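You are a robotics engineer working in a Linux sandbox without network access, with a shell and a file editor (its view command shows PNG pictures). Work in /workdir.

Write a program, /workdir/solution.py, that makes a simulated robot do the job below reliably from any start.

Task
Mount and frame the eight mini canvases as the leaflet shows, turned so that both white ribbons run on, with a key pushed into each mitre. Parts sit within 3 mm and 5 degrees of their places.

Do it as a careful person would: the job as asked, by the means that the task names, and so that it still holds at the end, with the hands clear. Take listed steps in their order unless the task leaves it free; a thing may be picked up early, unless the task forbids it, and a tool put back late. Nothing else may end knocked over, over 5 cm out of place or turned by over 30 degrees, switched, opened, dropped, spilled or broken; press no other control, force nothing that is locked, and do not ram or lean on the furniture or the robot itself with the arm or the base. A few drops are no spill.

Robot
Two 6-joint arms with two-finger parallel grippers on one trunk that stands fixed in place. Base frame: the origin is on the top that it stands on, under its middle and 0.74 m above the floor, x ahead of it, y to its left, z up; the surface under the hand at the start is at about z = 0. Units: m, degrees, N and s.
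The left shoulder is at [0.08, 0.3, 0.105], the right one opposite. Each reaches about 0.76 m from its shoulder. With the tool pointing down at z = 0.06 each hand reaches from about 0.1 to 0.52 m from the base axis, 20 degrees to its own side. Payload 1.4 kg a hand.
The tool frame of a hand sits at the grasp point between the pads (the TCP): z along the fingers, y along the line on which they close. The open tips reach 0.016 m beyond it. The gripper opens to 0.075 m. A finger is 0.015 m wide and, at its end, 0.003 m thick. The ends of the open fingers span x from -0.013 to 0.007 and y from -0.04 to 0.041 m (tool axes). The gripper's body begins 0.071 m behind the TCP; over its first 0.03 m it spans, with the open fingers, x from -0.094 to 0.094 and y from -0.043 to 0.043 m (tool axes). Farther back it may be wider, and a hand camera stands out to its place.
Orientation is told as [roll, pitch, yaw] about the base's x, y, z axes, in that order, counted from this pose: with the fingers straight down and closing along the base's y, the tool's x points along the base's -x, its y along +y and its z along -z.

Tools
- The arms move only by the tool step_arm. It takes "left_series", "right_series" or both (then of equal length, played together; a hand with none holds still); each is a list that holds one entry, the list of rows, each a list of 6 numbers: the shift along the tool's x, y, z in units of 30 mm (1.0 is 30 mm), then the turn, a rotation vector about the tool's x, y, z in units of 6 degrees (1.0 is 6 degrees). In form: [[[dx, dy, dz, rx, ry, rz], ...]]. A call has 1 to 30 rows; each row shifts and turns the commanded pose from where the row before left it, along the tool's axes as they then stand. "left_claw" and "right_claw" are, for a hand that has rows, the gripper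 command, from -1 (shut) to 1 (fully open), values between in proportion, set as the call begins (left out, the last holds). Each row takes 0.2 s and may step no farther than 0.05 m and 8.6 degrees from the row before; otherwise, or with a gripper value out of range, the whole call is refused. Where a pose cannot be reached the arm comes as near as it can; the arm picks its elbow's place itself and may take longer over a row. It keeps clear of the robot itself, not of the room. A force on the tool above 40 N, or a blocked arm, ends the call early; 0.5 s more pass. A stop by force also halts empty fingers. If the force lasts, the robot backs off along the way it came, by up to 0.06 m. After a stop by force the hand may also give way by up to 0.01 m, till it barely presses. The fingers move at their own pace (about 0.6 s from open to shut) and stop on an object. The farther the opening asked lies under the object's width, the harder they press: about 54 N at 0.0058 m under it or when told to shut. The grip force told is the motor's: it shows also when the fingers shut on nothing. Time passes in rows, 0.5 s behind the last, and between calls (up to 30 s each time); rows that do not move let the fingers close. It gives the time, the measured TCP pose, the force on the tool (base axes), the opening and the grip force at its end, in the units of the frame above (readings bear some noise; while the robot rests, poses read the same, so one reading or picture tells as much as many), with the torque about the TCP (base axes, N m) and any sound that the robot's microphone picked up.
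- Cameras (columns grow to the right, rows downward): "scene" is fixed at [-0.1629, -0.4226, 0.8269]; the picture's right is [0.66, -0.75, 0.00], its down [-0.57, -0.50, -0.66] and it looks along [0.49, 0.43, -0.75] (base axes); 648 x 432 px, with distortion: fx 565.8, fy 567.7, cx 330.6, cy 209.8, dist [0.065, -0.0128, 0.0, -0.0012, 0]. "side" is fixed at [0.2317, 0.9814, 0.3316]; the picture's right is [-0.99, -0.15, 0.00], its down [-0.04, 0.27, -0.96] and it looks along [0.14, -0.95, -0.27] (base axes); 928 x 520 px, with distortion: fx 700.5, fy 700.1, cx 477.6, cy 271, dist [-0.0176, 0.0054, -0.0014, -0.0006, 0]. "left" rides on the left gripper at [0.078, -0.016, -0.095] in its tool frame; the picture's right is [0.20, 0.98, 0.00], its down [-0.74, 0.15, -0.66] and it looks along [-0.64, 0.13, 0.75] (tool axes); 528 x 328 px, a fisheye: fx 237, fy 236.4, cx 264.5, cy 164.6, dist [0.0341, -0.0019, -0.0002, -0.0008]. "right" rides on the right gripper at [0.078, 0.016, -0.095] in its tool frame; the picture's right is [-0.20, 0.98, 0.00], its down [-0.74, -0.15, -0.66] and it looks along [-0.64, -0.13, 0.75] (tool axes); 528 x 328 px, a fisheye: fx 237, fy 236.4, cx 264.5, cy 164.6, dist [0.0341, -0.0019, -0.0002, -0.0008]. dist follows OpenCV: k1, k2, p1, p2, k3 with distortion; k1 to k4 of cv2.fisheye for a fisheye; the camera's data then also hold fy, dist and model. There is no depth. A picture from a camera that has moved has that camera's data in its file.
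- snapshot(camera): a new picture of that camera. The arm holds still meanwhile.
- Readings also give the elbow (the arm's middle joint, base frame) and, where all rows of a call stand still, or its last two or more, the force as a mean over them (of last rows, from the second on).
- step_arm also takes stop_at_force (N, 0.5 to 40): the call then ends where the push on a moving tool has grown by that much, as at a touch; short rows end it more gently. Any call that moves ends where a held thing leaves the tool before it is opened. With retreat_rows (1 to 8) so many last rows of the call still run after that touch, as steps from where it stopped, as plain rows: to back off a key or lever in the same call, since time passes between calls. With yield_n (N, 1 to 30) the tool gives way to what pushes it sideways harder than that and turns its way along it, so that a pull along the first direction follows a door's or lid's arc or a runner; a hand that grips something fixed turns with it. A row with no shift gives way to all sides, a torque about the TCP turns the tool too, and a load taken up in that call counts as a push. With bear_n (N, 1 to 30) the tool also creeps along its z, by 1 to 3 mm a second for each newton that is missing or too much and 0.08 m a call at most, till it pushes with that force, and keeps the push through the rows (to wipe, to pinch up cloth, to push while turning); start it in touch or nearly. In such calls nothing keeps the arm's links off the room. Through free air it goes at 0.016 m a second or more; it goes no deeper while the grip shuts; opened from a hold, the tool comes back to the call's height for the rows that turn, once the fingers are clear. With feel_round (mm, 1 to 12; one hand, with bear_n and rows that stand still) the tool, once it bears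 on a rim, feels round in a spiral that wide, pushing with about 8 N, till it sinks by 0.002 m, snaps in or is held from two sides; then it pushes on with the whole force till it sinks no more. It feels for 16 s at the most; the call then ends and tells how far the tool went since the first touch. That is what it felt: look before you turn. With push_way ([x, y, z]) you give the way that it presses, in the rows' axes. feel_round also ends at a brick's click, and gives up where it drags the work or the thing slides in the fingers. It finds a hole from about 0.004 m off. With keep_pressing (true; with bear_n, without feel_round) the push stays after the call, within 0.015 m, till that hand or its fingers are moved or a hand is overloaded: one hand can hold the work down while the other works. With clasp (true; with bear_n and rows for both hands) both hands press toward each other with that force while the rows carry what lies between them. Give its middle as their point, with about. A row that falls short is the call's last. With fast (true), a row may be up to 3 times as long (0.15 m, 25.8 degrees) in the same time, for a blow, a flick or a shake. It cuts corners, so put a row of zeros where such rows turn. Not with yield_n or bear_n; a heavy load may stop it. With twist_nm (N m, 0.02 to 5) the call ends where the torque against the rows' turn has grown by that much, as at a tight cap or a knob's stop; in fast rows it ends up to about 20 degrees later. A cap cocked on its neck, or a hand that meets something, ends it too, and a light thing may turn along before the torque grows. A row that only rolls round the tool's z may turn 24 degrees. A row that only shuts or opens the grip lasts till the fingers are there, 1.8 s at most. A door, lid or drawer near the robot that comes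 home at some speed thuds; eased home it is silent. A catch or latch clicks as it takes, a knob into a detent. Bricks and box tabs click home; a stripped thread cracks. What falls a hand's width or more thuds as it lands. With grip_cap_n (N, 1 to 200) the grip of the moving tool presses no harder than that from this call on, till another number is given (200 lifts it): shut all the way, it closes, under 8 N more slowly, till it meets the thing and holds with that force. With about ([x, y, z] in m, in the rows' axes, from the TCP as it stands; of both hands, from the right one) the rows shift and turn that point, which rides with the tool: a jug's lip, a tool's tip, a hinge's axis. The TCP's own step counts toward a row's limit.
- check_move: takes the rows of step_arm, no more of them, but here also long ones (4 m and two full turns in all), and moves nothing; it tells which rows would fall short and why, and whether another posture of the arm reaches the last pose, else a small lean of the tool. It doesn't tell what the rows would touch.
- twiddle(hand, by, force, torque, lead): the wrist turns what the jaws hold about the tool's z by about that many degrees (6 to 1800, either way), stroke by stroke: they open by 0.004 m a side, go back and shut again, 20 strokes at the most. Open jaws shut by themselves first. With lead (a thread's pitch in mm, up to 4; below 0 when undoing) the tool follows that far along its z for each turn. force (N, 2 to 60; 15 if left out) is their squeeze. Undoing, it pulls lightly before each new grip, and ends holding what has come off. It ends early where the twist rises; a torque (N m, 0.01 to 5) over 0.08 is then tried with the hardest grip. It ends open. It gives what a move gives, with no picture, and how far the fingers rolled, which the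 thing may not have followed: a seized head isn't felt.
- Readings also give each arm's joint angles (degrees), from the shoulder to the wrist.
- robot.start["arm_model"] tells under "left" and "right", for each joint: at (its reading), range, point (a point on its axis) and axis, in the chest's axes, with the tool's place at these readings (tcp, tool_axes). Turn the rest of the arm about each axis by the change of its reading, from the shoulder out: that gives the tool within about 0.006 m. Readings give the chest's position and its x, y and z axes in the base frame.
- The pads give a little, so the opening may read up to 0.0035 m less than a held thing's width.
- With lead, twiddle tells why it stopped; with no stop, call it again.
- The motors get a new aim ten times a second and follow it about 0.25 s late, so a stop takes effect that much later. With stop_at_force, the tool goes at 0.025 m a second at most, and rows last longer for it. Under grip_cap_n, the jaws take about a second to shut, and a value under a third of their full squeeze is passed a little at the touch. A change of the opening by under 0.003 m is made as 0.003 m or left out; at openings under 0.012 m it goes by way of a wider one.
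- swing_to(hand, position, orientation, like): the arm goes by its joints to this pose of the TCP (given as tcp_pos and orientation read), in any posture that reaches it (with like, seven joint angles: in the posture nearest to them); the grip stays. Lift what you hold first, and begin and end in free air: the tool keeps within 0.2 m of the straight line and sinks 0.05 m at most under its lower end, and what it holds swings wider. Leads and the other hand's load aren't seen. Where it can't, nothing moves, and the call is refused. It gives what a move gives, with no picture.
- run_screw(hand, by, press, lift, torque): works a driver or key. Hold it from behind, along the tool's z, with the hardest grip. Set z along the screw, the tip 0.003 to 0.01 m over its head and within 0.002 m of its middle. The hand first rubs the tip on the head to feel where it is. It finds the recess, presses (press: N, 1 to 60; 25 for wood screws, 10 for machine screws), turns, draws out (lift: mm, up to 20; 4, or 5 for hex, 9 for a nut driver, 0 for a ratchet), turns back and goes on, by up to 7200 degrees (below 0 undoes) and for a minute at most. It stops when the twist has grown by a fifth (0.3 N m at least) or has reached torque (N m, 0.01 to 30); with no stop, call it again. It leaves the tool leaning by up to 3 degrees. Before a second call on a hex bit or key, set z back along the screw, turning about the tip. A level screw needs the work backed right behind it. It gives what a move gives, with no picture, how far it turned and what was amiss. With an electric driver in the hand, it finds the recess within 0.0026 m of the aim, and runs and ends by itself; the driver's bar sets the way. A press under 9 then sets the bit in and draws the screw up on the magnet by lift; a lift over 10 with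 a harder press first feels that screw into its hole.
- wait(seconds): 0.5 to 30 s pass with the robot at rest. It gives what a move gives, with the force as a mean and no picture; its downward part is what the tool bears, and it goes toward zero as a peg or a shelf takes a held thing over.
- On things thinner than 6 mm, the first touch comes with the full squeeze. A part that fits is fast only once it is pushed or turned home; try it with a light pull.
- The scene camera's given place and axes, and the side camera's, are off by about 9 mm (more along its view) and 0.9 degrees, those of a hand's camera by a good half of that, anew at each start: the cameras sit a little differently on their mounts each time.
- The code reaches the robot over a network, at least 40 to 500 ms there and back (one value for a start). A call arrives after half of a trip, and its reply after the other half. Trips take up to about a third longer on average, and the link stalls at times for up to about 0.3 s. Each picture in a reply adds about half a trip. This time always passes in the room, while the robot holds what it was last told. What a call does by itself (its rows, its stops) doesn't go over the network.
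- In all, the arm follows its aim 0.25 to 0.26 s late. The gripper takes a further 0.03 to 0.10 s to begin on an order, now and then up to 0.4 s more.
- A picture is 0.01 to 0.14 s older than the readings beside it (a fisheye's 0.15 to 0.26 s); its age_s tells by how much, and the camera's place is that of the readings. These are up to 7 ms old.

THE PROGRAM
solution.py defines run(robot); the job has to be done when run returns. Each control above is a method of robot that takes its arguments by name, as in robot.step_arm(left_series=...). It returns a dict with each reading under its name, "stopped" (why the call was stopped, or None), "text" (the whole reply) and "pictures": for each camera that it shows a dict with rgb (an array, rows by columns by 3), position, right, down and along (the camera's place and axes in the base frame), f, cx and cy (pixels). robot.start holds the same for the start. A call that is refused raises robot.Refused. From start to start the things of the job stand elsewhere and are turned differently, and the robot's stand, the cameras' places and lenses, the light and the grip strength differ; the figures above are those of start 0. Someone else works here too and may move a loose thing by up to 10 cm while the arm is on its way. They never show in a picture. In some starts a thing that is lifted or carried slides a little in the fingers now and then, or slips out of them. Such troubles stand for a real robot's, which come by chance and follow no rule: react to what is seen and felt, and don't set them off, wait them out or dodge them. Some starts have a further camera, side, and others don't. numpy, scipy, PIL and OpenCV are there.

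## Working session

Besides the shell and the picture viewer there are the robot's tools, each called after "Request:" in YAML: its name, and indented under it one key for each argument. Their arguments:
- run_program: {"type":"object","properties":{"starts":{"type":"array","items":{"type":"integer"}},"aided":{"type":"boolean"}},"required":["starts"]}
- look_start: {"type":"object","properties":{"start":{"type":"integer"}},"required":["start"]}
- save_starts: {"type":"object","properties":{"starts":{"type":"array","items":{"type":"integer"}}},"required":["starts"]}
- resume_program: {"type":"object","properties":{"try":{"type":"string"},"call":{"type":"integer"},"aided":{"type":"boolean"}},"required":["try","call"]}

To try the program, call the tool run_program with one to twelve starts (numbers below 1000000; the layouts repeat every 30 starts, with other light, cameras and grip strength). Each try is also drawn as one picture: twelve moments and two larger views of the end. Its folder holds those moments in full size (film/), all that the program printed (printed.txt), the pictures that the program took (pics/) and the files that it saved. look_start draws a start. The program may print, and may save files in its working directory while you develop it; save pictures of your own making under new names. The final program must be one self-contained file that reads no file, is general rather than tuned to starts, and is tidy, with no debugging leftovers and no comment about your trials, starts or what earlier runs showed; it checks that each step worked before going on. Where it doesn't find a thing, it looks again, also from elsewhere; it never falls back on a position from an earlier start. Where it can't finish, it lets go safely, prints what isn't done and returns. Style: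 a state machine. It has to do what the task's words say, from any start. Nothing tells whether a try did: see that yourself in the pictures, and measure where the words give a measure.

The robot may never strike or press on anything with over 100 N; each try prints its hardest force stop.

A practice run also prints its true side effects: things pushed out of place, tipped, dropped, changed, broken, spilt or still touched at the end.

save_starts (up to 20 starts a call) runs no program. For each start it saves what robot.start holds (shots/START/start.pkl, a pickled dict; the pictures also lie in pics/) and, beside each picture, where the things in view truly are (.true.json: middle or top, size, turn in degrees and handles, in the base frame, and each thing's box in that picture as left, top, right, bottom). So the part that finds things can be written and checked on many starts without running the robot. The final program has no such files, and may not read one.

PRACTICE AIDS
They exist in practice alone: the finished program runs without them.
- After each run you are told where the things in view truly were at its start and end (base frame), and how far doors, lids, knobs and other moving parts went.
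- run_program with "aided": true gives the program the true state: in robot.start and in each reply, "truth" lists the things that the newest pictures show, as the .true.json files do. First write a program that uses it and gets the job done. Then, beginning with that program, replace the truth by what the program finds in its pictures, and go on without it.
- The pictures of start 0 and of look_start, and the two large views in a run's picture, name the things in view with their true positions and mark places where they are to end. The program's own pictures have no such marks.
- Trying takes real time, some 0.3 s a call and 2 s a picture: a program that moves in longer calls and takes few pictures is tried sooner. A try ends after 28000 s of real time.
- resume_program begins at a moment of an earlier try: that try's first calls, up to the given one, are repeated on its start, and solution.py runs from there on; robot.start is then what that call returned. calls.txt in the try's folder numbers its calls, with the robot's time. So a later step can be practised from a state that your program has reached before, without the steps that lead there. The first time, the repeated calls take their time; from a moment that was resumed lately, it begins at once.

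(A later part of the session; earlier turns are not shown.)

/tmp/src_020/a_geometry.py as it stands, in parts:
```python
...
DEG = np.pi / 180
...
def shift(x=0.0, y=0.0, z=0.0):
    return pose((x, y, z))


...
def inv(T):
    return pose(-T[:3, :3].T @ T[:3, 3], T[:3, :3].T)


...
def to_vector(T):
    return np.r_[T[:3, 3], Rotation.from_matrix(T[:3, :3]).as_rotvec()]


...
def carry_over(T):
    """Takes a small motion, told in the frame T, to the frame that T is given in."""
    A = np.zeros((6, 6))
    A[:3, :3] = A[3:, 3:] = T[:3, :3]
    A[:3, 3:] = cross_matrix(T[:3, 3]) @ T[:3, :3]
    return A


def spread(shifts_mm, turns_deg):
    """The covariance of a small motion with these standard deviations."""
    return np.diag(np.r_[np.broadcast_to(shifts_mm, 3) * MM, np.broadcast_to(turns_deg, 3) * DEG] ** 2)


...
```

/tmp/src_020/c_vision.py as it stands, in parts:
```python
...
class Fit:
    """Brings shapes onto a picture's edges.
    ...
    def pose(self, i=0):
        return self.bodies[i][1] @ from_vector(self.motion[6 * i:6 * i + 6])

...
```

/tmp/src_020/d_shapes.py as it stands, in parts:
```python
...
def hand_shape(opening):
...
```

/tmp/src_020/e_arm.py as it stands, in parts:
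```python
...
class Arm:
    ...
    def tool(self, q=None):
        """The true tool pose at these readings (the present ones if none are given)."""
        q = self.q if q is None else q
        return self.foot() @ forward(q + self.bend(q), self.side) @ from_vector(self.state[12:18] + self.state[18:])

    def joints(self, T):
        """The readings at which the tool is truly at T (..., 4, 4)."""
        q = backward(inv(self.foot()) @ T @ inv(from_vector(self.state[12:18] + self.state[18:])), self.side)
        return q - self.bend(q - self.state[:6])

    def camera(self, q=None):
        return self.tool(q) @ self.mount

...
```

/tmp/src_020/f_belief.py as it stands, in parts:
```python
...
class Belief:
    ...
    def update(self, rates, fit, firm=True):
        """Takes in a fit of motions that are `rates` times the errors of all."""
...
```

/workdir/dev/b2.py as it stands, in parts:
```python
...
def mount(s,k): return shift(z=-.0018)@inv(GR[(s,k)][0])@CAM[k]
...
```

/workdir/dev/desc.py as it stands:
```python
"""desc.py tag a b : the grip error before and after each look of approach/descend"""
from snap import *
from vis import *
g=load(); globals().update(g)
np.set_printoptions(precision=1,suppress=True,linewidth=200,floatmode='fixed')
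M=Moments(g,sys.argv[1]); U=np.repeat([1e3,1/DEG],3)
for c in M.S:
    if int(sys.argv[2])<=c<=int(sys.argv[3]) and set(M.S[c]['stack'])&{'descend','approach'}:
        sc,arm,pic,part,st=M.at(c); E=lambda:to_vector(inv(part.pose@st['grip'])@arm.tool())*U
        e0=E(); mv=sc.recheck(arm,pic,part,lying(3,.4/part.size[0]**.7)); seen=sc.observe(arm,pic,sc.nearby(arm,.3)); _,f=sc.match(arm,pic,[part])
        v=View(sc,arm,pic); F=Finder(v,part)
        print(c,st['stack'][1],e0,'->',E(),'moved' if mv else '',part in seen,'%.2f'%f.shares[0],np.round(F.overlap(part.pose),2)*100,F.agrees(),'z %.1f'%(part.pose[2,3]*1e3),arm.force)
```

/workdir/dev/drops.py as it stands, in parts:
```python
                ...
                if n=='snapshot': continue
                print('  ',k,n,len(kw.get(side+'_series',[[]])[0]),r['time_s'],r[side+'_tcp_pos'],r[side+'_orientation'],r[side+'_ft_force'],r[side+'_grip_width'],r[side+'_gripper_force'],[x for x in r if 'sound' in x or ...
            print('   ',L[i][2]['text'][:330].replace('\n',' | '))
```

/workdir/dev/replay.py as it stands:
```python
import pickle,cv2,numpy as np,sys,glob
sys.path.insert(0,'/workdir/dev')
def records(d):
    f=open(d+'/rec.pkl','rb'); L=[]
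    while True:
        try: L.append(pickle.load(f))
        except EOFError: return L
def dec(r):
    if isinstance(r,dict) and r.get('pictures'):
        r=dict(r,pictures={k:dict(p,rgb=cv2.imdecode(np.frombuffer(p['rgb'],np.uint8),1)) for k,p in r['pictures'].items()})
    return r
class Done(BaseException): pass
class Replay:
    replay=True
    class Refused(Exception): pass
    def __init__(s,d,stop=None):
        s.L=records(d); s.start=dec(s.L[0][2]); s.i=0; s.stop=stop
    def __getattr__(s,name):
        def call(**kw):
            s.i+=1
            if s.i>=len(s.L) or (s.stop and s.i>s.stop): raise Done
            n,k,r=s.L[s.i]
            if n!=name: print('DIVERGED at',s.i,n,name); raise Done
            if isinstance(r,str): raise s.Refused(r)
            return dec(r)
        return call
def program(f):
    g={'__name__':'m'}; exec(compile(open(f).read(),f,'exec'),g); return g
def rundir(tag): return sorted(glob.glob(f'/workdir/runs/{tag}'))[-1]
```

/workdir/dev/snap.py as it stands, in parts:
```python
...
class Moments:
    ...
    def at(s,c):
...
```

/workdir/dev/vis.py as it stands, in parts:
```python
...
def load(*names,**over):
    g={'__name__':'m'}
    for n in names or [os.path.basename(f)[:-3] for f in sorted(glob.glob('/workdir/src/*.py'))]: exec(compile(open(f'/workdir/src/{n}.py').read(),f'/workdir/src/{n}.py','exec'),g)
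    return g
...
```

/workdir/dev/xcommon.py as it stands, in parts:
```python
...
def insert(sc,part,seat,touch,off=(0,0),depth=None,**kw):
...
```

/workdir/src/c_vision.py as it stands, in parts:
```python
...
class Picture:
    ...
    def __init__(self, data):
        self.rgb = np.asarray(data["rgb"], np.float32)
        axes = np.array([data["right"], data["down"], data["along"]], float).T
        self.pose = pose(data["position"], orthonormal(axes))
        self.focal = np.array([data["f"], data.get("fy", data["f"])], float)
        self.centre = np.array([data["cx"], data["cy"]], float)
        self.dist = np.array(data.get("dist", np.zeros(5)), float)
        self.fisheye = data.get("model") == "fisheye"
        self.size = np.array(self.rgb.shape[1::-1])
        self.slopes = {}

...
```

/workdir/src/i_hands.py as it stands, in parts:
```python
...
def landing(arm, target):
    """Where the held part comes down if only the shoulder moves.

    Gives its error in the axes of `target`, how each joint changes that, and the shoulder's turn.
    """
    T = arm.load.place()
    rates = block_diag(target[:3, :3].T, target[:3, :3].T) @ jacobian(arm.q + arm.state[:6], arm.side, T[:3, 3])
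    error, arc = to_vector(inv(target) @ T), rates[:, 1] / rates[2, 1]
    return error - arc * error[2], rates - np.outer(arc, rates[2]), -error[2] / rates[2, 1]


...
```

View /workdir/v/a.png

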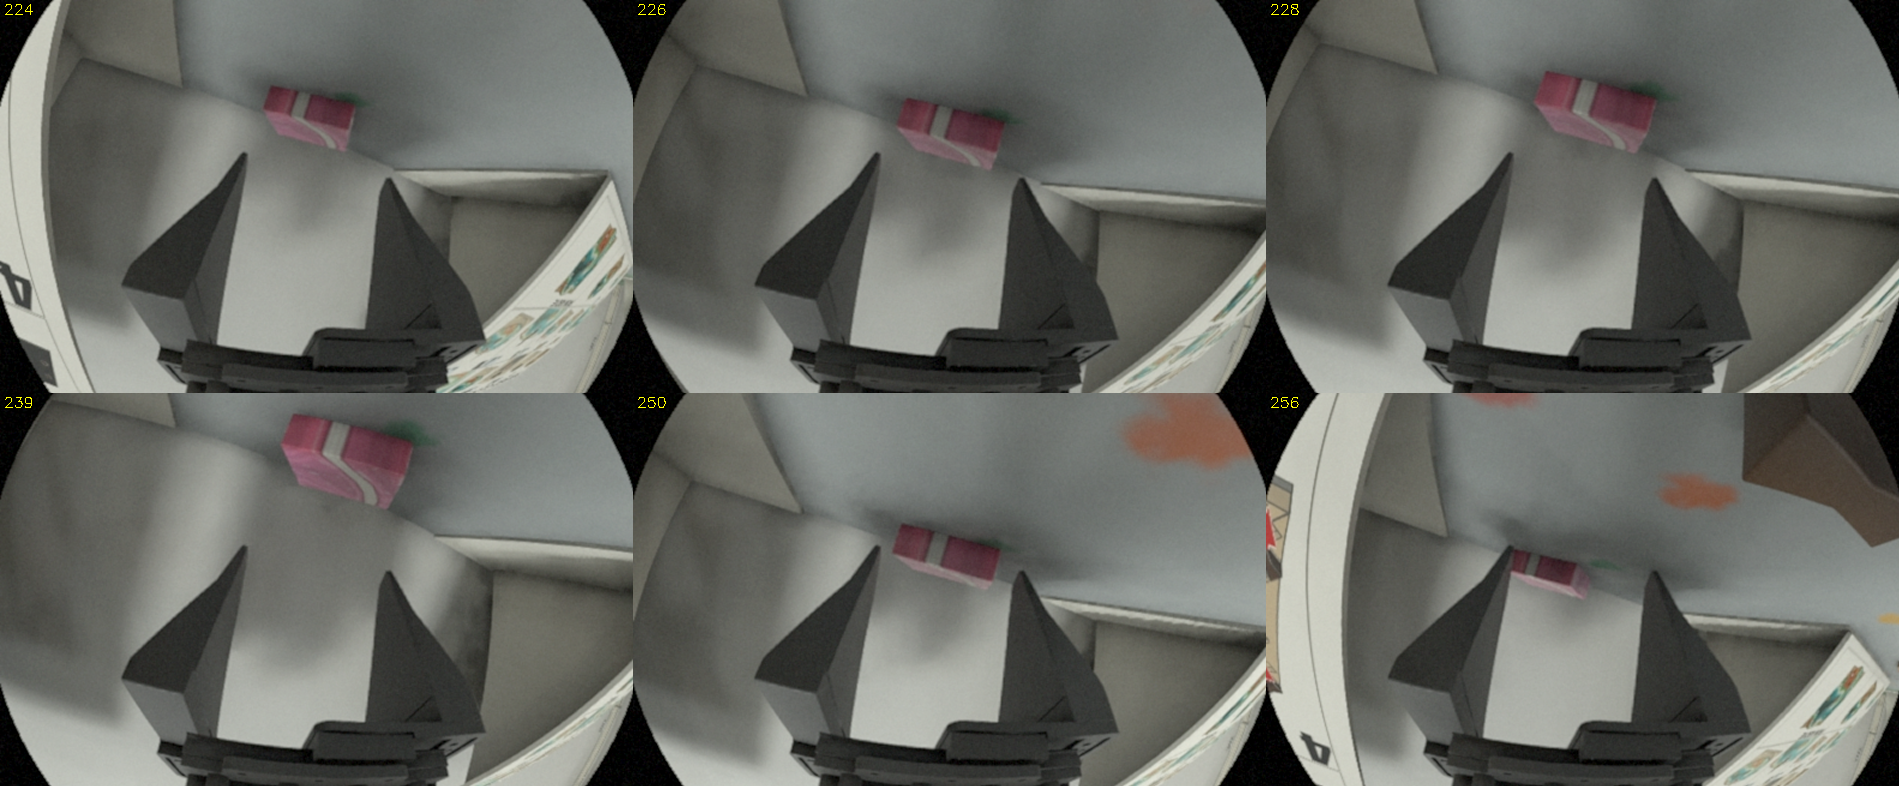

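View /workdir/v/b.png

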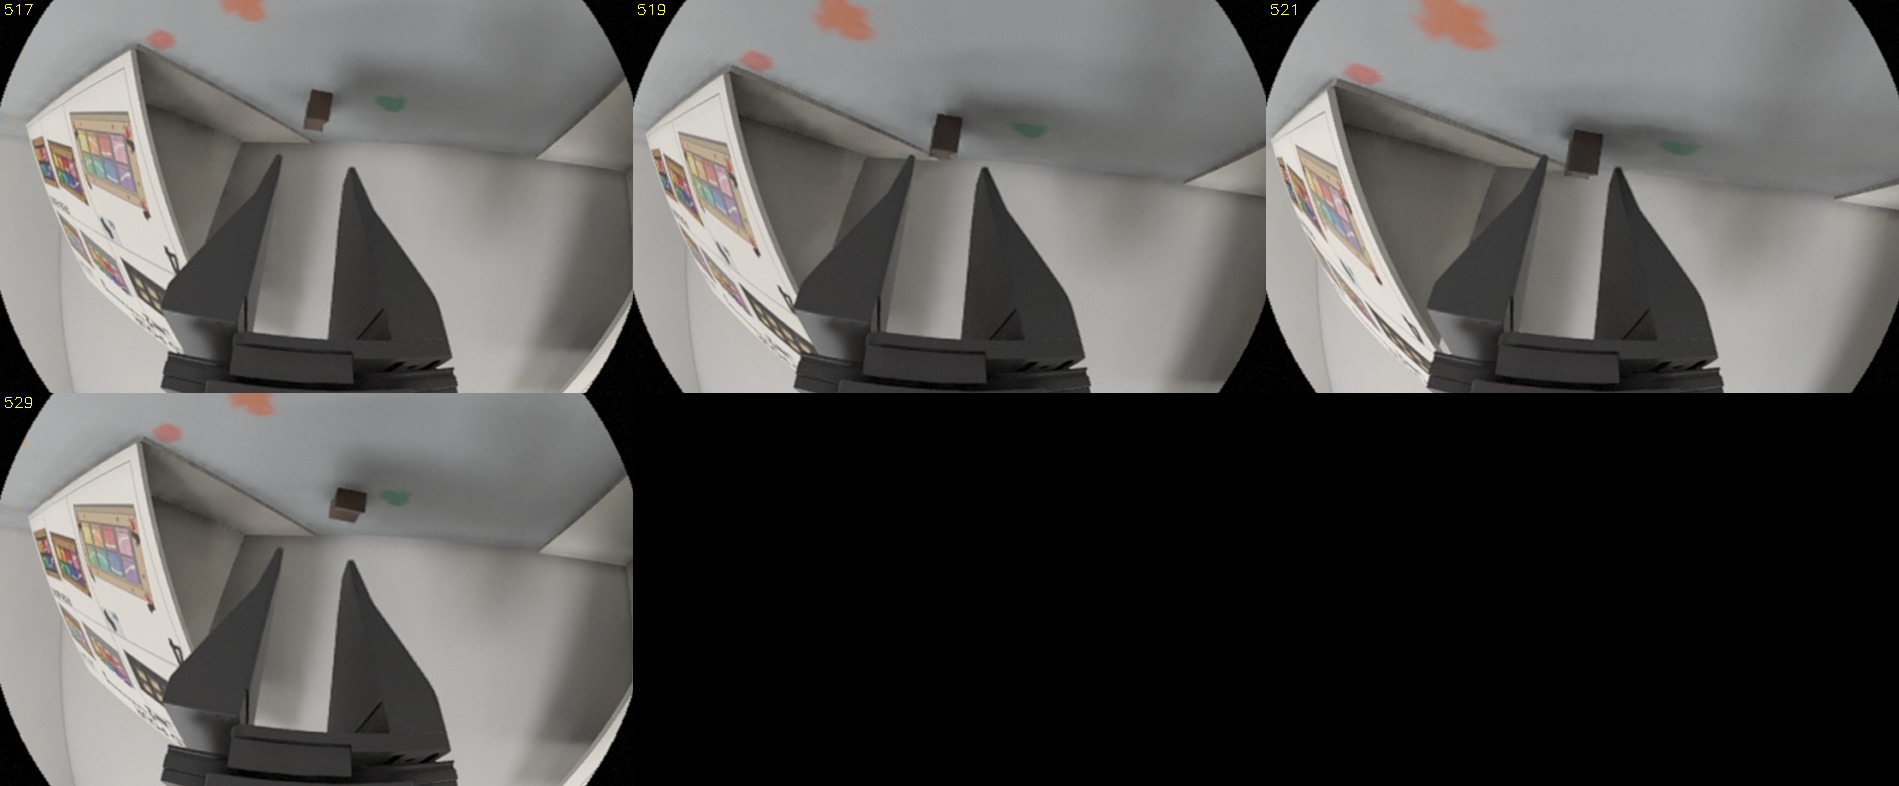

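```bash
cd /workdir/dev && export OMP_NUM_THREADS=1; cat /tmp/snap020.log; cat > camlag.py <<'E'
"""camlag.py tags : pictures whose own camera place differs from the last reading"""
from replay import *
from vis import *
g=load(); G=dict(g)
np.set_printoptions(precision=1,suppress=True,linewidth=200,floatmode='fixed')
from scipy.spatial.transform import Rotation as Ro
for tag in sys.argv[1:]:
    L=records(rundir(tag)); T={}; mount={}; n=0; out=[]
    for i,(name,k,r) in enumerate(L):
        if isinstance(r,str): continue
        for h in('left','right'):
            if h+'_tcp_pos' in r: T[h]=G['pose'](r[h+'_tcp_pos'],Ro.from_euler('xyz',r[h+'_orientation'],degrees=True).as_matrix()@G['DOWN'][:3,:3])
        for h,p in (r.get('pictures') or {}).items():
            if h not in T: continue
            C=G['pose'](p['position'],G['orthonormal'](np.array([p['right'],p['down'],p['along']],float).T))
            if i==0: mount[h]=G['inv'](T[h])@C; continue
            d=G['to_vector'](G['inv'](T[h])@C@G['inv'](mount[h]))*np.repeat([1e3,57.3],3); n+=1
            out.append(np.linalg.norm(d[:3]))
            if out[-1]>1.0: print(tag,i,h,d)
    print(tag,n,np.percentile(out,[50,90,99]).round(2))
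E
python camlag.py 020_start84 020_start73 020_start78 020_start104; python - <<'E'
import sys; sys.path.insert(0,'/workdir/dev')
from replay import *
L=records(rundir('020_start84'))
for c in (227,238): print(L[c][2]['text'][:900]); print(np.round(L[c][1]['left_series'],2))
E
```

```text
020_start84 11 left [ 0.7 -0.5  0.7 -0.1  0.2 -0.1]
020_start84 17 left [ 1.4 -0.4  0.7 -0.1 -0.1 -0.0]
020_start84 19 left [ 1.9  0.2  0.7 -0.1 -0.0  0.1]
020_start84 23 left [ 1.5  0.4  0.4 -0.0 -0.1  0.0]
020_start84 25 left [ 1.3  0.7  0.5 -0.1 -0.1 -0.0]
020_start84 29 left [ 1.9 -0.0  0.5 -0.1 -0.1  0.0]
020_start84 31 left [ 1.6  0.2  0.3 -0.0 -0.1  0.0]
020_start84 44 left [ 0.7  1.0 -0.3  0.0 -0.1 -0.0]
020_start84 50 left [ 0.6  1.2 -0.2 -0.1 -0.1  0.1]
020_start84 52 left [ 0.3  1.2  0.1  0.1 -0.1  0.1]
020_start84 55 left [ 0.2  1.1 -0.2  0.1 -0.1  0.0]
020_start84 89 left [ 0.2  1.1 -0.2 -0.0 -0.1  0.0]
020_start84 92 left [ 0.6  0.8 -0.1  0.1 -0.1  0.1]
020_start84 98 left [ 0.4  1.3 -0.1  0.1 -0.1  0.1]
020_start84 100 left [ 0.5  1.0 -0.3  0.1 -0.1  0.1]
020_start84 103 left [ 0.1  1.0 -0.3  0.0 -0.1  0.1]
020_start84 115 left [ 0.9 -0.5 -0.4  0.0 -0.0  0.0]
020_start84 118 left [ 1.0 -0.2 -0.4 -0.0 -0.0  0.1]
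020_start84 210 left [ 0.9 -0.4 -0.2  0.0 -0.1  0.0]
020_start84 214 left [ 0.9 -0.6  0.0 -0.1  0.0  0.0]
020_start84 218 left [ 1.1 -0.5 -0.1 -0.0 -0.1  0.1]
020_start84 224 left [-0.9 -0.5  0.6  0.0 -0.1  0.2]
020_start84 228 left [-1.7 -0.5  0.3  0.0 -0.2  0.1]
020_start84 239 left [-3.5 -0.4  1.0  0.1 -0.7  0.1]
020_start84 256 left [ 6.0  1.5  2.7 -0.0  0.8 -0.1]
020_start84 258 left [ 1.0 -0.3 -0.3 -0.1  0.0 -0.0]
020_start84 260 left [ 1.9 -0.2  0.6 -0.0  0.0 -0.1]
020_start84 262 left [ 1.2 -0.1  0.2 -0.2 -0.2  0.1]
020_start84 264 left [ 1.7 -0.8  0.2 -0.1  0.1  0.0]
020_start84 266 left [ 1.5 -0.2  0.5 -0.0 -0.0  0.0]
020_start84 274 right [-0.1 -1.0  0.1 -0.0 -0.1  0.0]
020_start84 278 left [ 2.0 -0.7 -0.7  0.1 -0.0  0.1]
020_start84 280 left [ 1.7 -0.1  0.3 -0.0 -0.1  0.0]
020_start84 282 left [ 1.0 -0.5  0.1 -0.0 -0.0  0.1]
020_start84 284 left [ 0.9 -0.9 -0.8  0.1 -0.1 -0.2]
020_start84 291 right [-1.0 -0.2 -0.7 -0.2 -0.1 -0.0]
020_start84 296 left [ 1.9 -0.5  0.7 -0.1  0.0 -0.0]
020_start84 298 left [ 1.2 -0.4 -0.2 -0.1 -0.0  0.1]
020_start84 304 left [ 0.3 -0.9  0.4  0.1  0.0 -0.1]
020_start84 306 left [ 1.4 -0.2  0.1 -0.1 -0.1 -0.1]
020_start84 314 left [ 0.3  1.2 -0.1  0.0 -0.1  0.1]
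020_start84 127 [0.8 1.6 3.3]
020_start73 13 right [-0.3  0.7 -0.8 -0.1 -0.2  0.2]
020_start73 19 right [-0.2  1.2 -0.3 -0.1 -0.2  0.0]
020_start73 35 left [-0.9 -0.6 -0.3 -0.2 -0.1  0.0]
020_start73 40 right [ 0.1  1.4 -0.4 -0.1 -0.1  0.1]
020_start73 45 right [ 0.7  0.8 -0.1 -0.2 -0.1 -0.0]
020_start73 65 right [ 1.1  0.1 -0.1 -0.2 -0.1  0.1]
020_start73 68 right [ 1.1  0.3  0.0 -0.2 -0.1  0.1]
020_start73 72 right [-0.8  0.7 -0.4  0.0 -0.2  0.1]
020_start73 77 right [-0.5  0.7 -0.5  0.0 -0.1  0.0]
020_start73 82 right [ 1.2  0.2 -0.5 -0.2 -0.0  0.0]
020_start73 87 right [ 1.0  0.1 -0.0 -0.2 -0.0  0.0]
020_start73 89 right [ 1.0  0.1 -0.1 -0.2 -0.0  0.1]
020_start73 129 right [ 0.9  0.5 -0.3 -0.2 -0.1  0.1]
020_start73 131 right [ 1.0 -0.0 -0.1 -0.2 -0.1  0.1]
020_start73 140 left [-1.3  0.1 -0.1 -0.1 -0.1 -0.0]
020_start73 152 left [-0.2 -1.0 -0.2 -0.0 -0.2 -0.1]
020_start73 163 left [-0.4 -1.0 -0.3 -0.0 -0.1 -0.0]
020_start73 218 left [-0.3 -1.2 -0.5 -0.1 -0.2  0.1]
020_start73 220 left [-0.4 -1.2 -0.2 -0.1 -0.2 -0.0]
020_start73 223 left [-0.3 -1.3 -0.1 -0.0 -0.3 -0.0]
020_start73 248 right [-0.5  0.6 -0.9  0.0 -0.2  0.1]
020_start73 284 right [-0.1  0.5 -1.0 -0.1 -0.0  0.1]
020_start73 349 right [ 0.9  0.5 -0.3 -0.2 -0.0  0.1]
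020_start73 353 right [ 0.6  0.4  3.7 -0.1  0.6 -0.0]
020_start73 355 right [ 1.0  0.3  0.0 -0.1 -0.1 -0.0]
020_start73 358 right [ 1.0  0.7 -0.5 -0.2 -0.1  0.1]
020_start73 377 right [ 1.0  0.1 -0.5 -0.2 -0.0  0.1]
020_start73 381 right [ 0.8  0.4 -0.4 -0.1 -0.0  0.1]
020_start73 385 right [ 1.0  0.1 -0.3 -0.2 -0.0  0.1]
020_start73 389 right [ 0.9  0.4 -0.5 -0.2 -0.0  0.1]
020_start73 393 right [ 1.0 -0.2 -0.1 -0.2 -0.0  0.1]
020_start73 409 right [ 0.8  0.3 -0.7 -0.1 -0.0  0.1]
020_start73 415 right [ 0.9  0.3 -0.5 -0.1 -0.0  0.1]
020_start73 422 right [ 0.4  0.4 -0.8 -0.1 -0.0  0.0]
020_start73 424 right [ 1.3  0.7  0.0 -0.2  0.0 -0.1]
020_start73 426 right [ 0.6  1.0 -0.1 -0.2 -0.2 -0.2]
020_start73 486 left [-0.5 -1.4 -0.4 -0.0 -0.2  0.1]
020_start73 491 left [-0.0 -1.1  0.1 -0.1 -0.2 -0.2]
020_start73 493 left [-0.4 -1.2 -0.3 -0.1 -0.3 -0.1]
020_start73 495 left [-0.4 -1.1  0.1 -0.1 -0.3 -0.1]
020_start73 497 left [-0.5 -1.1  0.1 -0.1 -0.3  0.0]
020_start73 499 left [-0.3 -1.4  0.1 -0.1 -0.2 -0.0]
020_start73 501 left [-0.3 -1.2  0.0 -0.1 -0.2  0.0]
020_start73 503 left [-0.5 -1.2 -0.3 -0.1 -0.2  0.0]
020_start73 505 left [-0.4 -1.2 -0.2 -0.2 -0.2  0.0]
020_start73 507 left [-0.4 -1.2 -0.2 -0.1 -0.2 -0.0]
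020_start73 509 left [-0.3 -1.2 -0.1 -0.1 -0.2  0.0]
020_start73 511 left [-0.6 -0.9 -0.1 -0.1 -0.2  0.0]
020_start73 514 left [-0.4 -1.1 -0.2 -0.1 -0.2 -0.0]
020_start73 521 left [-1.0  0.1 -0.4 -0.0 -0.1 -0.1]
020_start73 533 left [-1.0  0.6 -0.2 -0.2 -0.0  0.1]
020_start73 537 left [-1.0 -0.0 -0.1 -0.1 -0.1  0.0]
020_start73 540 right [-0.4  1.1 -0.5 -0.1 -0.1  0.2]
020_start73 542 right [-0.2  0.3 -1.0 -0.0 -0.2  0.1]
020_start73 544 right [-0.5  0.8 -0.5 -0.0 -0.2  0.1]
020_start73 547 left [ 0.9  0.7 -0.6 -0.3 -0.2 -0.0]
020_start73 549 left [-0.1 -1.3  0.1 -0.2 -0.2  0.0]
020_start73 551 left [ 0.0 -1.1  0.2 -0.2 -0.2 -0.1]
020_start73 557 left [ 0.1 -1.1  0.2 -0.1 -0.2 -0.0]
020_start73 225 [0.8 1.2 1.5]
020_start78 17 right [-0.6 -0.8  0.0  0.1 -0.1  0.1]
020_start78 19 right [-0.3 -1.3  0.2  0.1 -0.1 -0.1]
020_start78 27 right [-0.6 -1.2 -0.1  0.1  0.0  0.1]
020_start78 29 right [-1.1 -0.9  0.1  0.1 -0.1 -0.0]
020_start78 33 left [ 0.4  1.1  0.1  0.1 -0.0  0.0]
020_start78 35 left [ 0.8  1.0  0.3  0.1 -0.0  0.1]
020_start78 37 left [ 1.3  0.9  0.2  0.1 -0.1 -0.0]
020_start78 39 left [-0.1  1.1  0.1  0.0 -0.0 -0.0]
020_start78 44 right [-1.3 -0.2 -0.0  0.0 -0.1  0.0]
020_start78 69 right [-0.5 -0.9  0.2  0.0 -0.0 -0.0]
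020_start78 77 right [-1.1  0.5  0.2 -0.1 -0.1 -0.1]
020_start78 80 right [-1.2  0.3 -0.2  0.0 -0.1 -0.0]
020_start78 82 right [-1.3  0.2  0.1  0.0 -0.1  0.0]
020_start78 84 right [-1.1 -0.1 -0.5 -0.0 -0.1 -0.0]
020_start78 87 right [-1.0  0.4  0.4 -0.0 -0.1 -0.0]
020_start78 97 right [-0.3 -1.1  0.5  0.1 -0.0  0.0]
020_start78 100 right [-0.2 -1.0  0.5  0.1 -0.0 -0.0]
020_start78 102 right [-0.1 -1.4  0.5  0.1  0.0  0.0]
020_start78 106 right [-0.2 -1.3  0.3  0.1  0.0  0.0]
020_start78 109 right [-0.5 -1.0 -0.1  0.0 -0.0  0.0]
020_start78 119 right [-1.0  0.3  0.1  0.0 -0.1 -0.0]
020_start78 122 right [-1.4  0.0 -0.2 -0.0 -0.1 -0.0]
020_start78 124 right [-1.3  0.2  0.2 -0.0 -0.1 -0.0]
020_start78 126 right [-1.1  0.1  0.3 -0.1 -0.2  0.0]
020_start78 128 right [-1.2  0.2  0.1  0.0 -0.1  0.0]
020_start78 130 right [-1.4  0.3  0.1  0.0 -0.1 -0.1]
020_start78 132 right [-1.3  0.4  0.0  0.0 -0.1 -0.0]
020_start78 135 right [-1.3  0.5 -0.2  0.0 -0.1  0.0]
020_start78 182 left [-0.8  0.2  0.6 -0.0 -0.0 -0.0]
020_start78 184 left [-0.9  0.3  0.7 -0.1 -0.1 -0.0]
020_start78 189 left [-1.6  0.2  0.5  0.0 -0.2 -0.0]
020_start78 216 left [-0.8  0.1  0.7 -0.1 -0.1 -0.0]
020_start78 225 left [-0.8  1.1  0.8 -0.0 -0.1 -0.1]
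020_start78 227 left [-0.5  1.1  0.8 -0.0 -0.1 -0.1]
020_start78 231 left [-0.8  1.4  0.8 -0.0  0.0 -0.1]
020_start78 236 right [-1.5 -0.9  0.0  0.2 -0.1 -0.0]
020_start78 238 right [-1.3 -0.7  0.3  0.1 -0.1  0.0]
020_start78 241 right [-1.2 -0.8  0.4  0.1 -0.1 -0.0]
020_start78 309 right [-0.4 -1.0  0.2  0.1 -0.0  0.0]
020_start78 312 right [-0.3 -1.0  0.4  0.0 -0.0  0.0]
020_start78 317 right [-0.5 -0.8  0.4  0.1 -0.0 -0.0]
020_start78 321 right [-0.4 -0.9  0.4  0.1 -0.0 -0.0]
020_start78 324 right [-0.2 -1.0  0.1  0.1 -0.0 -0.0]
020_start78 336 right [-0.4 -1.2  0.4  0.2 -0.0  0.1]
020_start78 343 right [-1.1  0.2 -0.0  0.1 -0.2 -0.0]
020_start78 345 right [-1.4  0.1 -0.0  0.0 -0.2  0.0]
020_start78 347 right [-1.1  0.1  0.2  0.0 -0.1  0.0]
020_start78 350 right [-1.5  0.5 -0.1 -0.0 -0.1 -0.0]
020_start78 352 right [-1.3 -0.0  0.2 -0.1 -0.1 -0.0]
020_start78 355 right [-1.2  0.2  0.2  0.0 -0.1  0.1]
020_start78 357 right [-1.3  0.2  0.1  0.0 -0.1 -0.0]
020_start78 359 right [-1.0  0.3 -0.1 -0.0 -0.1  0.0]
020_start78 361 right [-1.3 -0.1  0.3 -0.0 -0.1 -0.0]
020_start78 364 right [-1.2  0.4  0.2  0.0 -0.1  0.0]
020_start78 366 right [-1.4 -0.0 -0.2  0.1 -0.2  0.0]
020_start78 369 right [-1.0  0.3  0.3 -0.1 -0.1  0.1]
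020_start78 418 left [-0.7  0.7  0.3  0.0 -0.0 -0.1]
020_start78 425 right [-0.9  0.2 -0.4  0.0 -0.1  0.0]
020_start78 434 right [-1.0  0.3  0.2  0.1 -0.1 -0.1]
020_start78 452 right [-0.9  0.3  0.3 -0.1 -0.1  0.0]
020_start78 455 right [ 0.1 -0.9  0.6  0.1  0.1  0.2]
020_start78 471 right [-0.3 -1.0  0.1  0.1  0.0  0.1]
020_start78 473 right [-0.5 -1.0  0.3  0.1  0.0 -0.0]
020_start78 475 right [-0.5 -1.0 -0.2  0.1 -0.0  0.0]
020_start78 478 right [-0.6 -0.9  0.1  0.1  0.0 -0.0]
020_start78 483 right [-0.8  0.5  0.3 -0.0 -0.1  0.0]
020_start78 485 right [-0.9  0.5  0.3 -0.0 -0.1  0.0]
020_start78 199 [0.8 1.3 1.6]
020_start104 6 left [ 0.9 -0.7 -0.2 -0.0  0.1 -0.0]
020_start104 8 left [ 0.4 -1.5 -0.1 -0.0  0.1 -0.0]
020_start104 18 left [ 1.6 -0.4  0.1 -0.1 -0.1  0.1]
020_start104 20 left [ 1.2  0.2  0.3 -0.2 -0.2  0.1]
020_start104 33 left [ 1.1 -1.1 -0.2 -0.2  0.0 -0.1]
020_start104 37 left [ 0.8 -1.0 -0.1 -0.2 -0.0 -0.1]
020_start104 59 right [-0.0 -0.1  1.2  0.1  0.0 -0.0]
020_start104 69 right [ 0.6 -0.1  0.9  0.0 -0.0 -0.0]
020_start104 108 left [ 1.0  0.4 -0.5 -0.0 -0.1 -0.1]
020_start104 118 left [ 1.0 -0.3 -0.5 -0.1 -0.1  0.2]
020_start104 123 left [ 0.9 -0.3 -0.6 -0.1 -0.2  0.1]
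020_start104 143 right [-0.7  0.6  0.5 -0.1 -0.2  0.1]
020_start104 145 right [-1.1  0.5  0.2 -0.1 -0.2  0.1]
020_start104 148 right [-0.8  0.6  0.2  0.0 -0.2  0.0]
020_start104 151 right [ 0.5  1.0  0.4 -0.1  0.0 -0.0]
020_start104 154 right [ 0.7  0.8  0.4 -0.1  0.0  0.0]
020_start104 156 right [ 0.5  1.1  0.4 -0.1 -0.0  0.1]
020_start104 158 right [ 0.5  0.9  0.4 -0.2  0.0  0.0]
020_start104 163 right [ 0.6  1.0  0.4 -0.1  0.0 -0.0]
020_start104 174 left [ 0.1  0.2 -1.2 -0.1 -0.1  0.1]
020_start104 176 left [ 0.8 -0.1 -0.7 -0.1 -0.1 -0.0]
020_start104 192 left [ 0.8 -0.4 -0.6 -0.1 -0.1 -0.1]
020_start104 299 right [ 0.1  1.2  0.4 -0.1  0.1  0.0]
020_start104 320 right [ 0.5  1.0  0.4 -0.1 -0.0 -0.0]
020_start104 322 right [ 0.3  1.0  0.3 -0.1  0.1  0.1]
020_start104 330 right [ 0.6  0.9  0.0 -0.1 -0.0  0.0]
020_start104 338 right [ 0.4  1.1  0.1 -0.1  0.0  0.0]
020_start104 341 right [ 0.3  1.0  0.3 -0.1  0.0  0.0]
020_start104 344 right [ 0.4  1.2  0.1 -0.1 -0.0  0.1]
020_start104 346 right [ 0.3  1.0  0.1 -0.1  0.0 -0.0]
020_start104 349 right [ 0.7  1.1  0.2 -0.1 -0.0  0.0]
020_start104 354 right [ 0.4  1.0  0.2 -0.0 -0.0  0.0]
020_start104 356 right [ 0.3  1.0  0.3 -0.1  0.0  0.1]
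020_start104 358 right [ 0.2  1.0  0.4 -0.0  0.0  0.0]
020_start104 362 right [ 0.2  1.1  0.5 -0.1  0.0 -0.0]
020_start104 370 right [ 0.1  1.0  0.2 -0.1  0.0  0.0]
020_start104 372 right [ 0.1  1.0  0.2 -0.1 -0.0  0.0]
020_start104 374 right [ 0.0  1.1  0.1 -0.1 -0.0  0.0]
020_start104 376 right [-0.0  1.1  0.2 -0.1 -0.0  0.1]
020_start104 378 right [ 0.1  1.1  0.2 -0.1 -0.0  0.1]
020_start104 380 right [-0.1  1.2  0.3 -0.2 -0.0 -0.0]
020_start104 382 right [ 0.0  1.1  0.2 -0.1  0.1  0.1]
020_start104 384 right [ 0.1  1.0  0.2 -0.0  0.1  0.0]
020_start104 386 right [ 0.1  1.1  0.2 -0.0  0.1  0.1]
020_start104 388 right [-0.1  1.2  0.2 -0.1  0.1 -0.0]
020_start104 390 right [ 0.2  1.0 -0.0 -0.1  0.0  0.1]
020_start104 392 right [ 0.6  0.9 -0.0 -0.1 -0.0 -0.0]
020_start104 400 right [ 0.2  1.2  0.2 -0.1  0.0  0.0]
020_start104 404 right [ 0.5  0.9  0.2 -0.0  0.0  0.1]
020_start104 427 right [ 0.3  1.0  0.1 -0.1 -0.0  0.0]
020_start104 439 right [ 0.5  0.8  0.4 -0.1  0.0  0.0]
020_start104 450 right [ 0.6  0.9  0.1 -0.1  0.0  0.1]
020_start104 493 left [ 0.7 -0.4 -0.6 -0.1 -0.1  0.1]
020_start104 498 left [ 1.0 -0.6 -0.1 -0.2 -0.2  0.0]
020_start104 500 left [ 0.9 -0.5 -0.1 -0.1 -0.1 -0.0]
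020_start104 504 left [ 0.9 -0.6 -0.4 -0.2 -0.1 -0.0]
020_start104 507 left [ 1.2 -0.4 -0.6 -0.1 -0.2 -0.0]
020_start104 552 right [ 0.0  1.1  0.5 -0.1 -0.1 -0.0]
020_start104 554 right [ 0.1  1.1  0.4 -0.1 -0.0  0.1]
020_start104 556 right [-0.1  0.9  0.6 -0.1 -0.0  0.1]
020_start104 559 right [ 0.2  1.1  0.3 -0.2 -0.1  0.1]
020_start104 240 [0.7 1.1 1.5]
time_s: 385.3
left_tcp_pos: [0.6861, 0.4691, 0.0086]
left_orientation: [-8.7, -41.4, 22.4]
left_ft_force: [1.7, 1.6, 1.6]
left_moment: [-0.01, 0.06, -0.07]
left_grip_width: 0.0683
left_gripper_force: 0.1
left_joint angles: [-16.6, 71.5, 0.0, 26.0, 40.6, 85.1, 4.3]
left_elbow: [0.319, 0.3769, 0.1888]
right_tcp_pos: [0.2759, -0.3029, 0.2566]
right_orientation: [-0.5, -39.1, 0.2]
right_ft_force: [1.1, -0.4, 0.4]
right_moment: [0.05, -0.04, -0.01]
right_grip_width: 0.0563
right_gripper_force: 0.0
right_joint angles: [-0.7, -30.2, 0.0, 100.9, 70.2, 89.9, -0.7]
right_elbow: [-0.0529, -0.299, 0.3328]
left joints allow a turn about the tool's z of: [120.0, -110.0]
chest position: [0.0001, -0.0, 0.105]
chest axes: [[1.0, 0.0, 0.0], [0.0, 1.0, 0.0], [0.0, 0.0, 1.0]]
[[[-0.06  0.31  0.08 -0.33 -0.01 -0.17]
  [ 0.02 -0.02  0.12 -0.01  0.03 -0.01]
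  [-0.   -0.03  0.11  0.01  0.    0.01]
  [-0.   -0.03  0.1   0.01  0.    0.01]
  [-0.01 -0.02  0.08  0.01  0.    0.01]
  [-0.   -0.02  0.08  0.01  0.    0.01]
  [ 0.   -0.02  0.06  0.    0.    0.01]
  [ 0.   -0.01  0.02  0.    0.    0.  ]
  [ 0.    0.    0.    0.    0.    0.  ]]]
time_s: 412.1
left_tcp_pos: [0.6815, 0.4676, -0.0104]
left_orientation: [-8.4, -39.0, 22.1]
left_ft_force: [3.0, 1.3, -1.4]
left_moment: [-0.04, 0.07, -0.06]
left_grip_width: 0.0683
left_gripper_force: 0.0
left_joint angles: [-16.7, 74.6, 0.0, 23.1, 42.9, 85.0, 4.2]
left_elbow: [0.3229, 0.3788, 0.1748]
right_tcp_pos: [0.2749, -0.3034, 0.2557]
right_orientation: [-0.6, -38.9, 0.2]
right_ft_force: [0.8, -0.3, 1.2]
right_moment: [0.06, -0.01, -0.02]
right_grip_width: 0.0563
right_gripper_force: 0.0
right_joint angles: [-0.8, -30.3, 0.0, 101.1, 70.3, 90.0, -0.8]
right_elbow: [-0.0532, -0.2981, 0.3332]
left joints allow a turn about the tool's z of: [120.0, -110.0]
chest position: [0.0001, -0.0, 0.105]
chest axes: [[1.0, 0.0, 0.0], [0.0, 1.0, 0.0], [0.0, 0.0, 1.0]]
[[[-0.02  0.01  0.07 -0.01  0.01  0.01]
  [-0.02 -0.09  0.08 -0.02  0.01 -0.02]
  [-0.01 -0.01  0.1  -0.    0.   -0.  ]
  [-0.01 -0.    0.1  -0.    0.    0.  ]
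  [-0.01 -0.    0.09 -0.    0.    0.  ]
  [-0.01 -0.    0.07 -0.    0.    0.  ]
  [-0.   -0.    0.07 -0.    0.    0.  ]
  [ 0.   -0.    0.05 -0.    0.    0.  ]
  [ 0.   -0.    0.02 -0.    0.    0.  ]
  [ 0.    0.    0.    0.    0.    0.  ]]]
```

```bash
cd /workdir/dev && export OMP_NUM_THREADS=1; for i in $(seq 50); do [ -f ../runs/020_start78/snaps.pkl ] && break; sleep 10; done; cat /tmp/snap020.log; python desc.py 020_start84 220 256; python desc.py 020_start73 514 530; python desc.py 020_start78 204 222
```

```text
../runs/020_start65 359
../runs/020_start73 225
../runs/020_start84 127
../runs/020_start78 199
224 approach [  1.2   4.2 -50.6  -0.5   0.4  -0.3] -> [  1.4   2.9 -50.1  -0.6   0.3  -0.3]  True 0.74 [52.0  3.0] True z -0.6 [-6.9 -1.4 -0.4]
226 descend [ -4.5  -0.9 -21.9   0.2  -0.4   0.2] -> [ -0.7  -0.5 -25.2   0.8  -0.4   0.7] moved True 0.86 [50.0  0.0] True z 0.0 [-7.3 -1.8 -0.1]
228 descend [ 1.9  0.7 -1.6  0.0  0.8 -0.1] -> [ 1.9  0.7 -1.6  0.0  0.8 -0.1]  False 0.02 [ 5.0 37.0] False z -0.4 [1.7 1.6 1.6]
232 approach [  0.1  -0.6 -49.6   0.2   0.2   0.1] -> [ -1.9  -0.6 -50.8  -0.2   0.1  -0.3]  True 0.89 [51.0  1.0] True z -0.9 [7.2 1.7 0.5]
235 approach [ -1.6  -0.8 -49.8   0.0  -0.4  -0.1] -> [ -0.4  -1.3 -48.9   0.3  -0.3   0.3]  True 0.76 [53.0  2.0] True z -0.6 [-6.9 -2.4 -1.9]
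237 descend [  0.4   1.5 -20.7   0.1   0.0   0.1] -> [  4.3   3.1 -25.5   0.4   0.0   0.3] moved True 0.82 [52.0  3.0] True z -0.6 [-8.2 -2.6 -1.4]
239 descend [19.1  3.6  8.3 -0.2  3.1 -0.3] -> [19.1  3.6  8.3 -0.2  3.1 -0.3]  False 0.04 [0.0 0.0] False z -0.4 [ 3.0  1.3 -1.4]
243 approach [  0.4  -0.6 -50.8   0.2   0.2   0.3] -> [ -1.7  -0.4 -51.0   0.1   0.1   0.2]  True 0.92 [50.0  2.0] True z -0.9 [6.3 1.3 0.1]
246 approach [ -0.2  -0.1 -47.7  -0.1  -0.5  -0.1] -> [  0.2   0.4 -48.7  -0.1  -0.4  -0.1]  True 0.81 [52.0  4.0] True z -0.9 [ 6.2  1.3 -1.2]
248 descend [ -0.3   3.2 -21.6  -0.2  -0.1  -0.1] -> [  0.5   2.9 -21.6  -0.0  -0.1  -0.1]  True 0.86 [50.0  1.0] True z -0.8 [-8.5 -1.8 -0.5]
250 descend [-0.8 -0.7 -1.0  0.2 -0.0  0.2] -> [ 0.0 -1.8 -0.6  0.3 -0.0  0.3]  True 0.84 [50.0  2.0] True z -0.6 [-8.1 -1.5 -0.8]
256 approach [  7.6  -3.1 -45.2   0.3   0.6  -0.0] -> [  7.6  -3.1 -45.2   0.3   0.6  -0.0]  False 0.00 [0.0 0.0] False z -0.6 [ 3.0  1.4 -1.4]
517 approach [  0.0  -0.5 -49.9  -0.2   0.3   0.1] -> [ -1.1  -0.4 -49.7  -0.0   0.2   0.3]  True 0.78 [87.0  0.0] True z -0.5 [ 0.6 -0.8  2.0]
519 descend [  2.4   1.7 -20.7  -0.0   0.2  -0.2] -> [  2.1   2.2 -20.4  -0.0   0.2  -0.2]  True 0.90 [88.0  1.0] True z -0.5 [-5.7  1.1 -0.5]
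521 descend [ 0.5  0.0 -0.2 -0.1  0.1 -0.1] -> [ 0.1  0.1 -0.3 -0.0  0.1 -0.0]  True 0.97 [89.0 -1.0] True z -0.5 [-6.4  1.6  0.2]
529 approach [ -1.5  -2.4 -50.7   0.2   0.1   0.3] -> [ -1.5  -2.4 -50.7   0.2   0.1   0.3]  False 0.04 [ 6.0 25.0] False z -0.5 [ 5.7 -1.6 -0.1]
206 approach [  39.9  -39.2 -100.5    7.9    8.5    7.6] -> [  42.0  -41.9 -103.4    8.6    8.5    8.1]  True 0.78 [74.0  4.0] True z 0.0 [-20.7  -1.3   8.6]
208 descend [ 38.6 -40.2 -96.4  11.5  14.1  10.7] -> [ 39.0 -41.8 -98.7  11.8  14.2  11.0]  True 0.80 [73.0  1.0] True z -0.2 [-29.6   1.3  19.9]
216 approach [  1.2   0.3 -49.1   0.0   0.2   0.1] -> [  1.1   4.8 -48.4  -0.0   0.2  -0.0]  True 0.74 [66.0  4.0] True z -0.0 [ 2.1 -1.2 -0.6]
218 descend [ 4.8 -0.4  1.4 -0.4  0.2 -0.0] -> [ 1.2 -0.9  5.5 -3.0  0.2 -2.4] moved True 0.91 [66.0  3.0] True z 0.0 [-7.9  2.6  0.8]
220 descend [ 0.1  1.0 -0.3 -0.5  0.0 -0.4] -> [ 1.7  0.9 -0.1 -0.3 -0.0 -0.2]  True 0.66 [65.0 -5.0] True z 0.3 [ 7.6 -2.7  0.1]
```

```bash
cd /workdir/dev && export OMP_NUM_THREADS=1; cat > far1.py <<'E'
from snap import *
from vis import *
g=load(); globals().update(g)
np.set_printoptions(precision=1,suppress=True,linewidth=200,floatmode='fixed')
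M=Moments(g,'020_start84'); U=np.repeat([1e3,1/DEG],3)
sc,arm,pic,part,st=M.at(246); P0=part.pose.copy(); state=arm.state.copy()
print('state',state[:6]/DEG,state[6:12]*U,state[12:18]*U)
ims=[]
for c in (224,226,228,235,237,239,246,248,250):
    sc,arm,pic,part,st=M.at(c); arm.state=state.copy(); pic.pose=arm.camera()
    best=None
    # motion of the camera, in base axes about the TCP
    Tl=arm.tool(); A=carry_over(inv(P0)@pose(Tl[:3,3]))
    for dz in (0,-.015,-.03,-.045):
      for dx in (-.01,0,.015):
        f=Fit(pic,[(part.shape,shift(dx,0,dz)@P0)],A@spread((6,3,6),(.3,2,.3))@A.T,[(hand_shape(round(arm.opening,4)),Tl)])
        if best is None or f.shares[0]>best.shares[0]: best=f
    true=P0@inv(best.pose())@Tl
    print(c,'%.2f'%best.shares[0],'q',arm.q/DEG,'model tcp',Tl[:3,3]*1e3,'true-model',(true[:3,3]-Tl[:3,3])*1e3,to_vector(true@inv(Tl))[3:]/DEG,'true q',arm.joints(true)/DEG)
E
python far1.py
```

```text
state [-0.1  0.0  0.1 -5.9 -0.5  1.4] [-21.5  -3.0   0.3  -0.0  -0.9   0.0] [-0.9 -0.0 -1.2  0.1  0.1  0.0]
224 0.75 q [-17.2  53.3  54.3  30.0  84.9   3.8] model tcp [646.3 467.9  55.7] true-model [-5.1 -1.7  0.6] [-0.1  0.4  0.1] true q [-17.2  52.0  56.3  29.7  85.0   3.8]
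226 0.86 q [-16.8  62.1  41.4  33.3  84.5   3.8] model tcp [671.8 469.1  41.7] true-model [-4.7 -1.9 -1.9] [-0.0 -0.1 -0.1] true q [-16.8  59.8  46.2  30.8  84.4   3.8]
228 0.77 q [-16.7  71.5  26.0  40.6  85.1   4.3] model tcp [683.1 471.6  24.3] true-model [-2.3 -0.8 23.3] [ 0.4 -3.4 -0.0] true q [-16.8  63.2  39.2  32.3  84.6   4.6]
235 0.77 q [-17.4  53.5  54.1  29.5  84.2   3.5] model tcp [649.8 464.7  56.8] true-model [-2.7 -1.2 -0.7] [-0.0  0.1 -0.0] true q [-17.3  52.6  55.8  28.8  84.2   3.5]
237 0.84 q [-17.1  61.9  42.4  33.0  84.8   3.9] model tcp [669.4 470.5  37.1] true-model [-6.9 -1.3 -1.2] [-0.1 -0.0 -0.1] true q [-17.2  59.1  48.2  30.1  84.5   3.8]
239 0.68 q [-16.7  74.5  23.1  42.9  85.0   4.2] model tcp [679.2 470.3   4.5] true-model [14.4  5.8 61.2] [ 0.2 -6.5 -0.2] true q [-17.2   nan   nan   nan   nan   nan]
246 0.84 q [-17.3  48.5  63.6  24.9  84.8   4.0] model tcp [634.4 460.3  54.5] true-model [-2.6 -0.3  1.2] [-0.1  0.4  0.0] true q [-17.3  48.0  64.0  25.4  84.8   4.0]
248 0.91 q [-17.0  55.8  54.2  27.3  84.9   4.0] model tcp [653.9 466.5  36.8] true-model [-3.2 -1.3 -0.3] [0.0 0.2 0.0] true q [-16.9  54.8  56.0  26.7  85.0   4.0]
250 0.89 q [-16.5  62.1  44.9  30.3  85.2   4.2] model tcp [671.0 465.9  24.7] true-model [-5.5 -2.3 -0.8] [-0.1  0.2 -0.1] true q [-16.4  60.1  48.8  28.6  85.2   4.2]
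```

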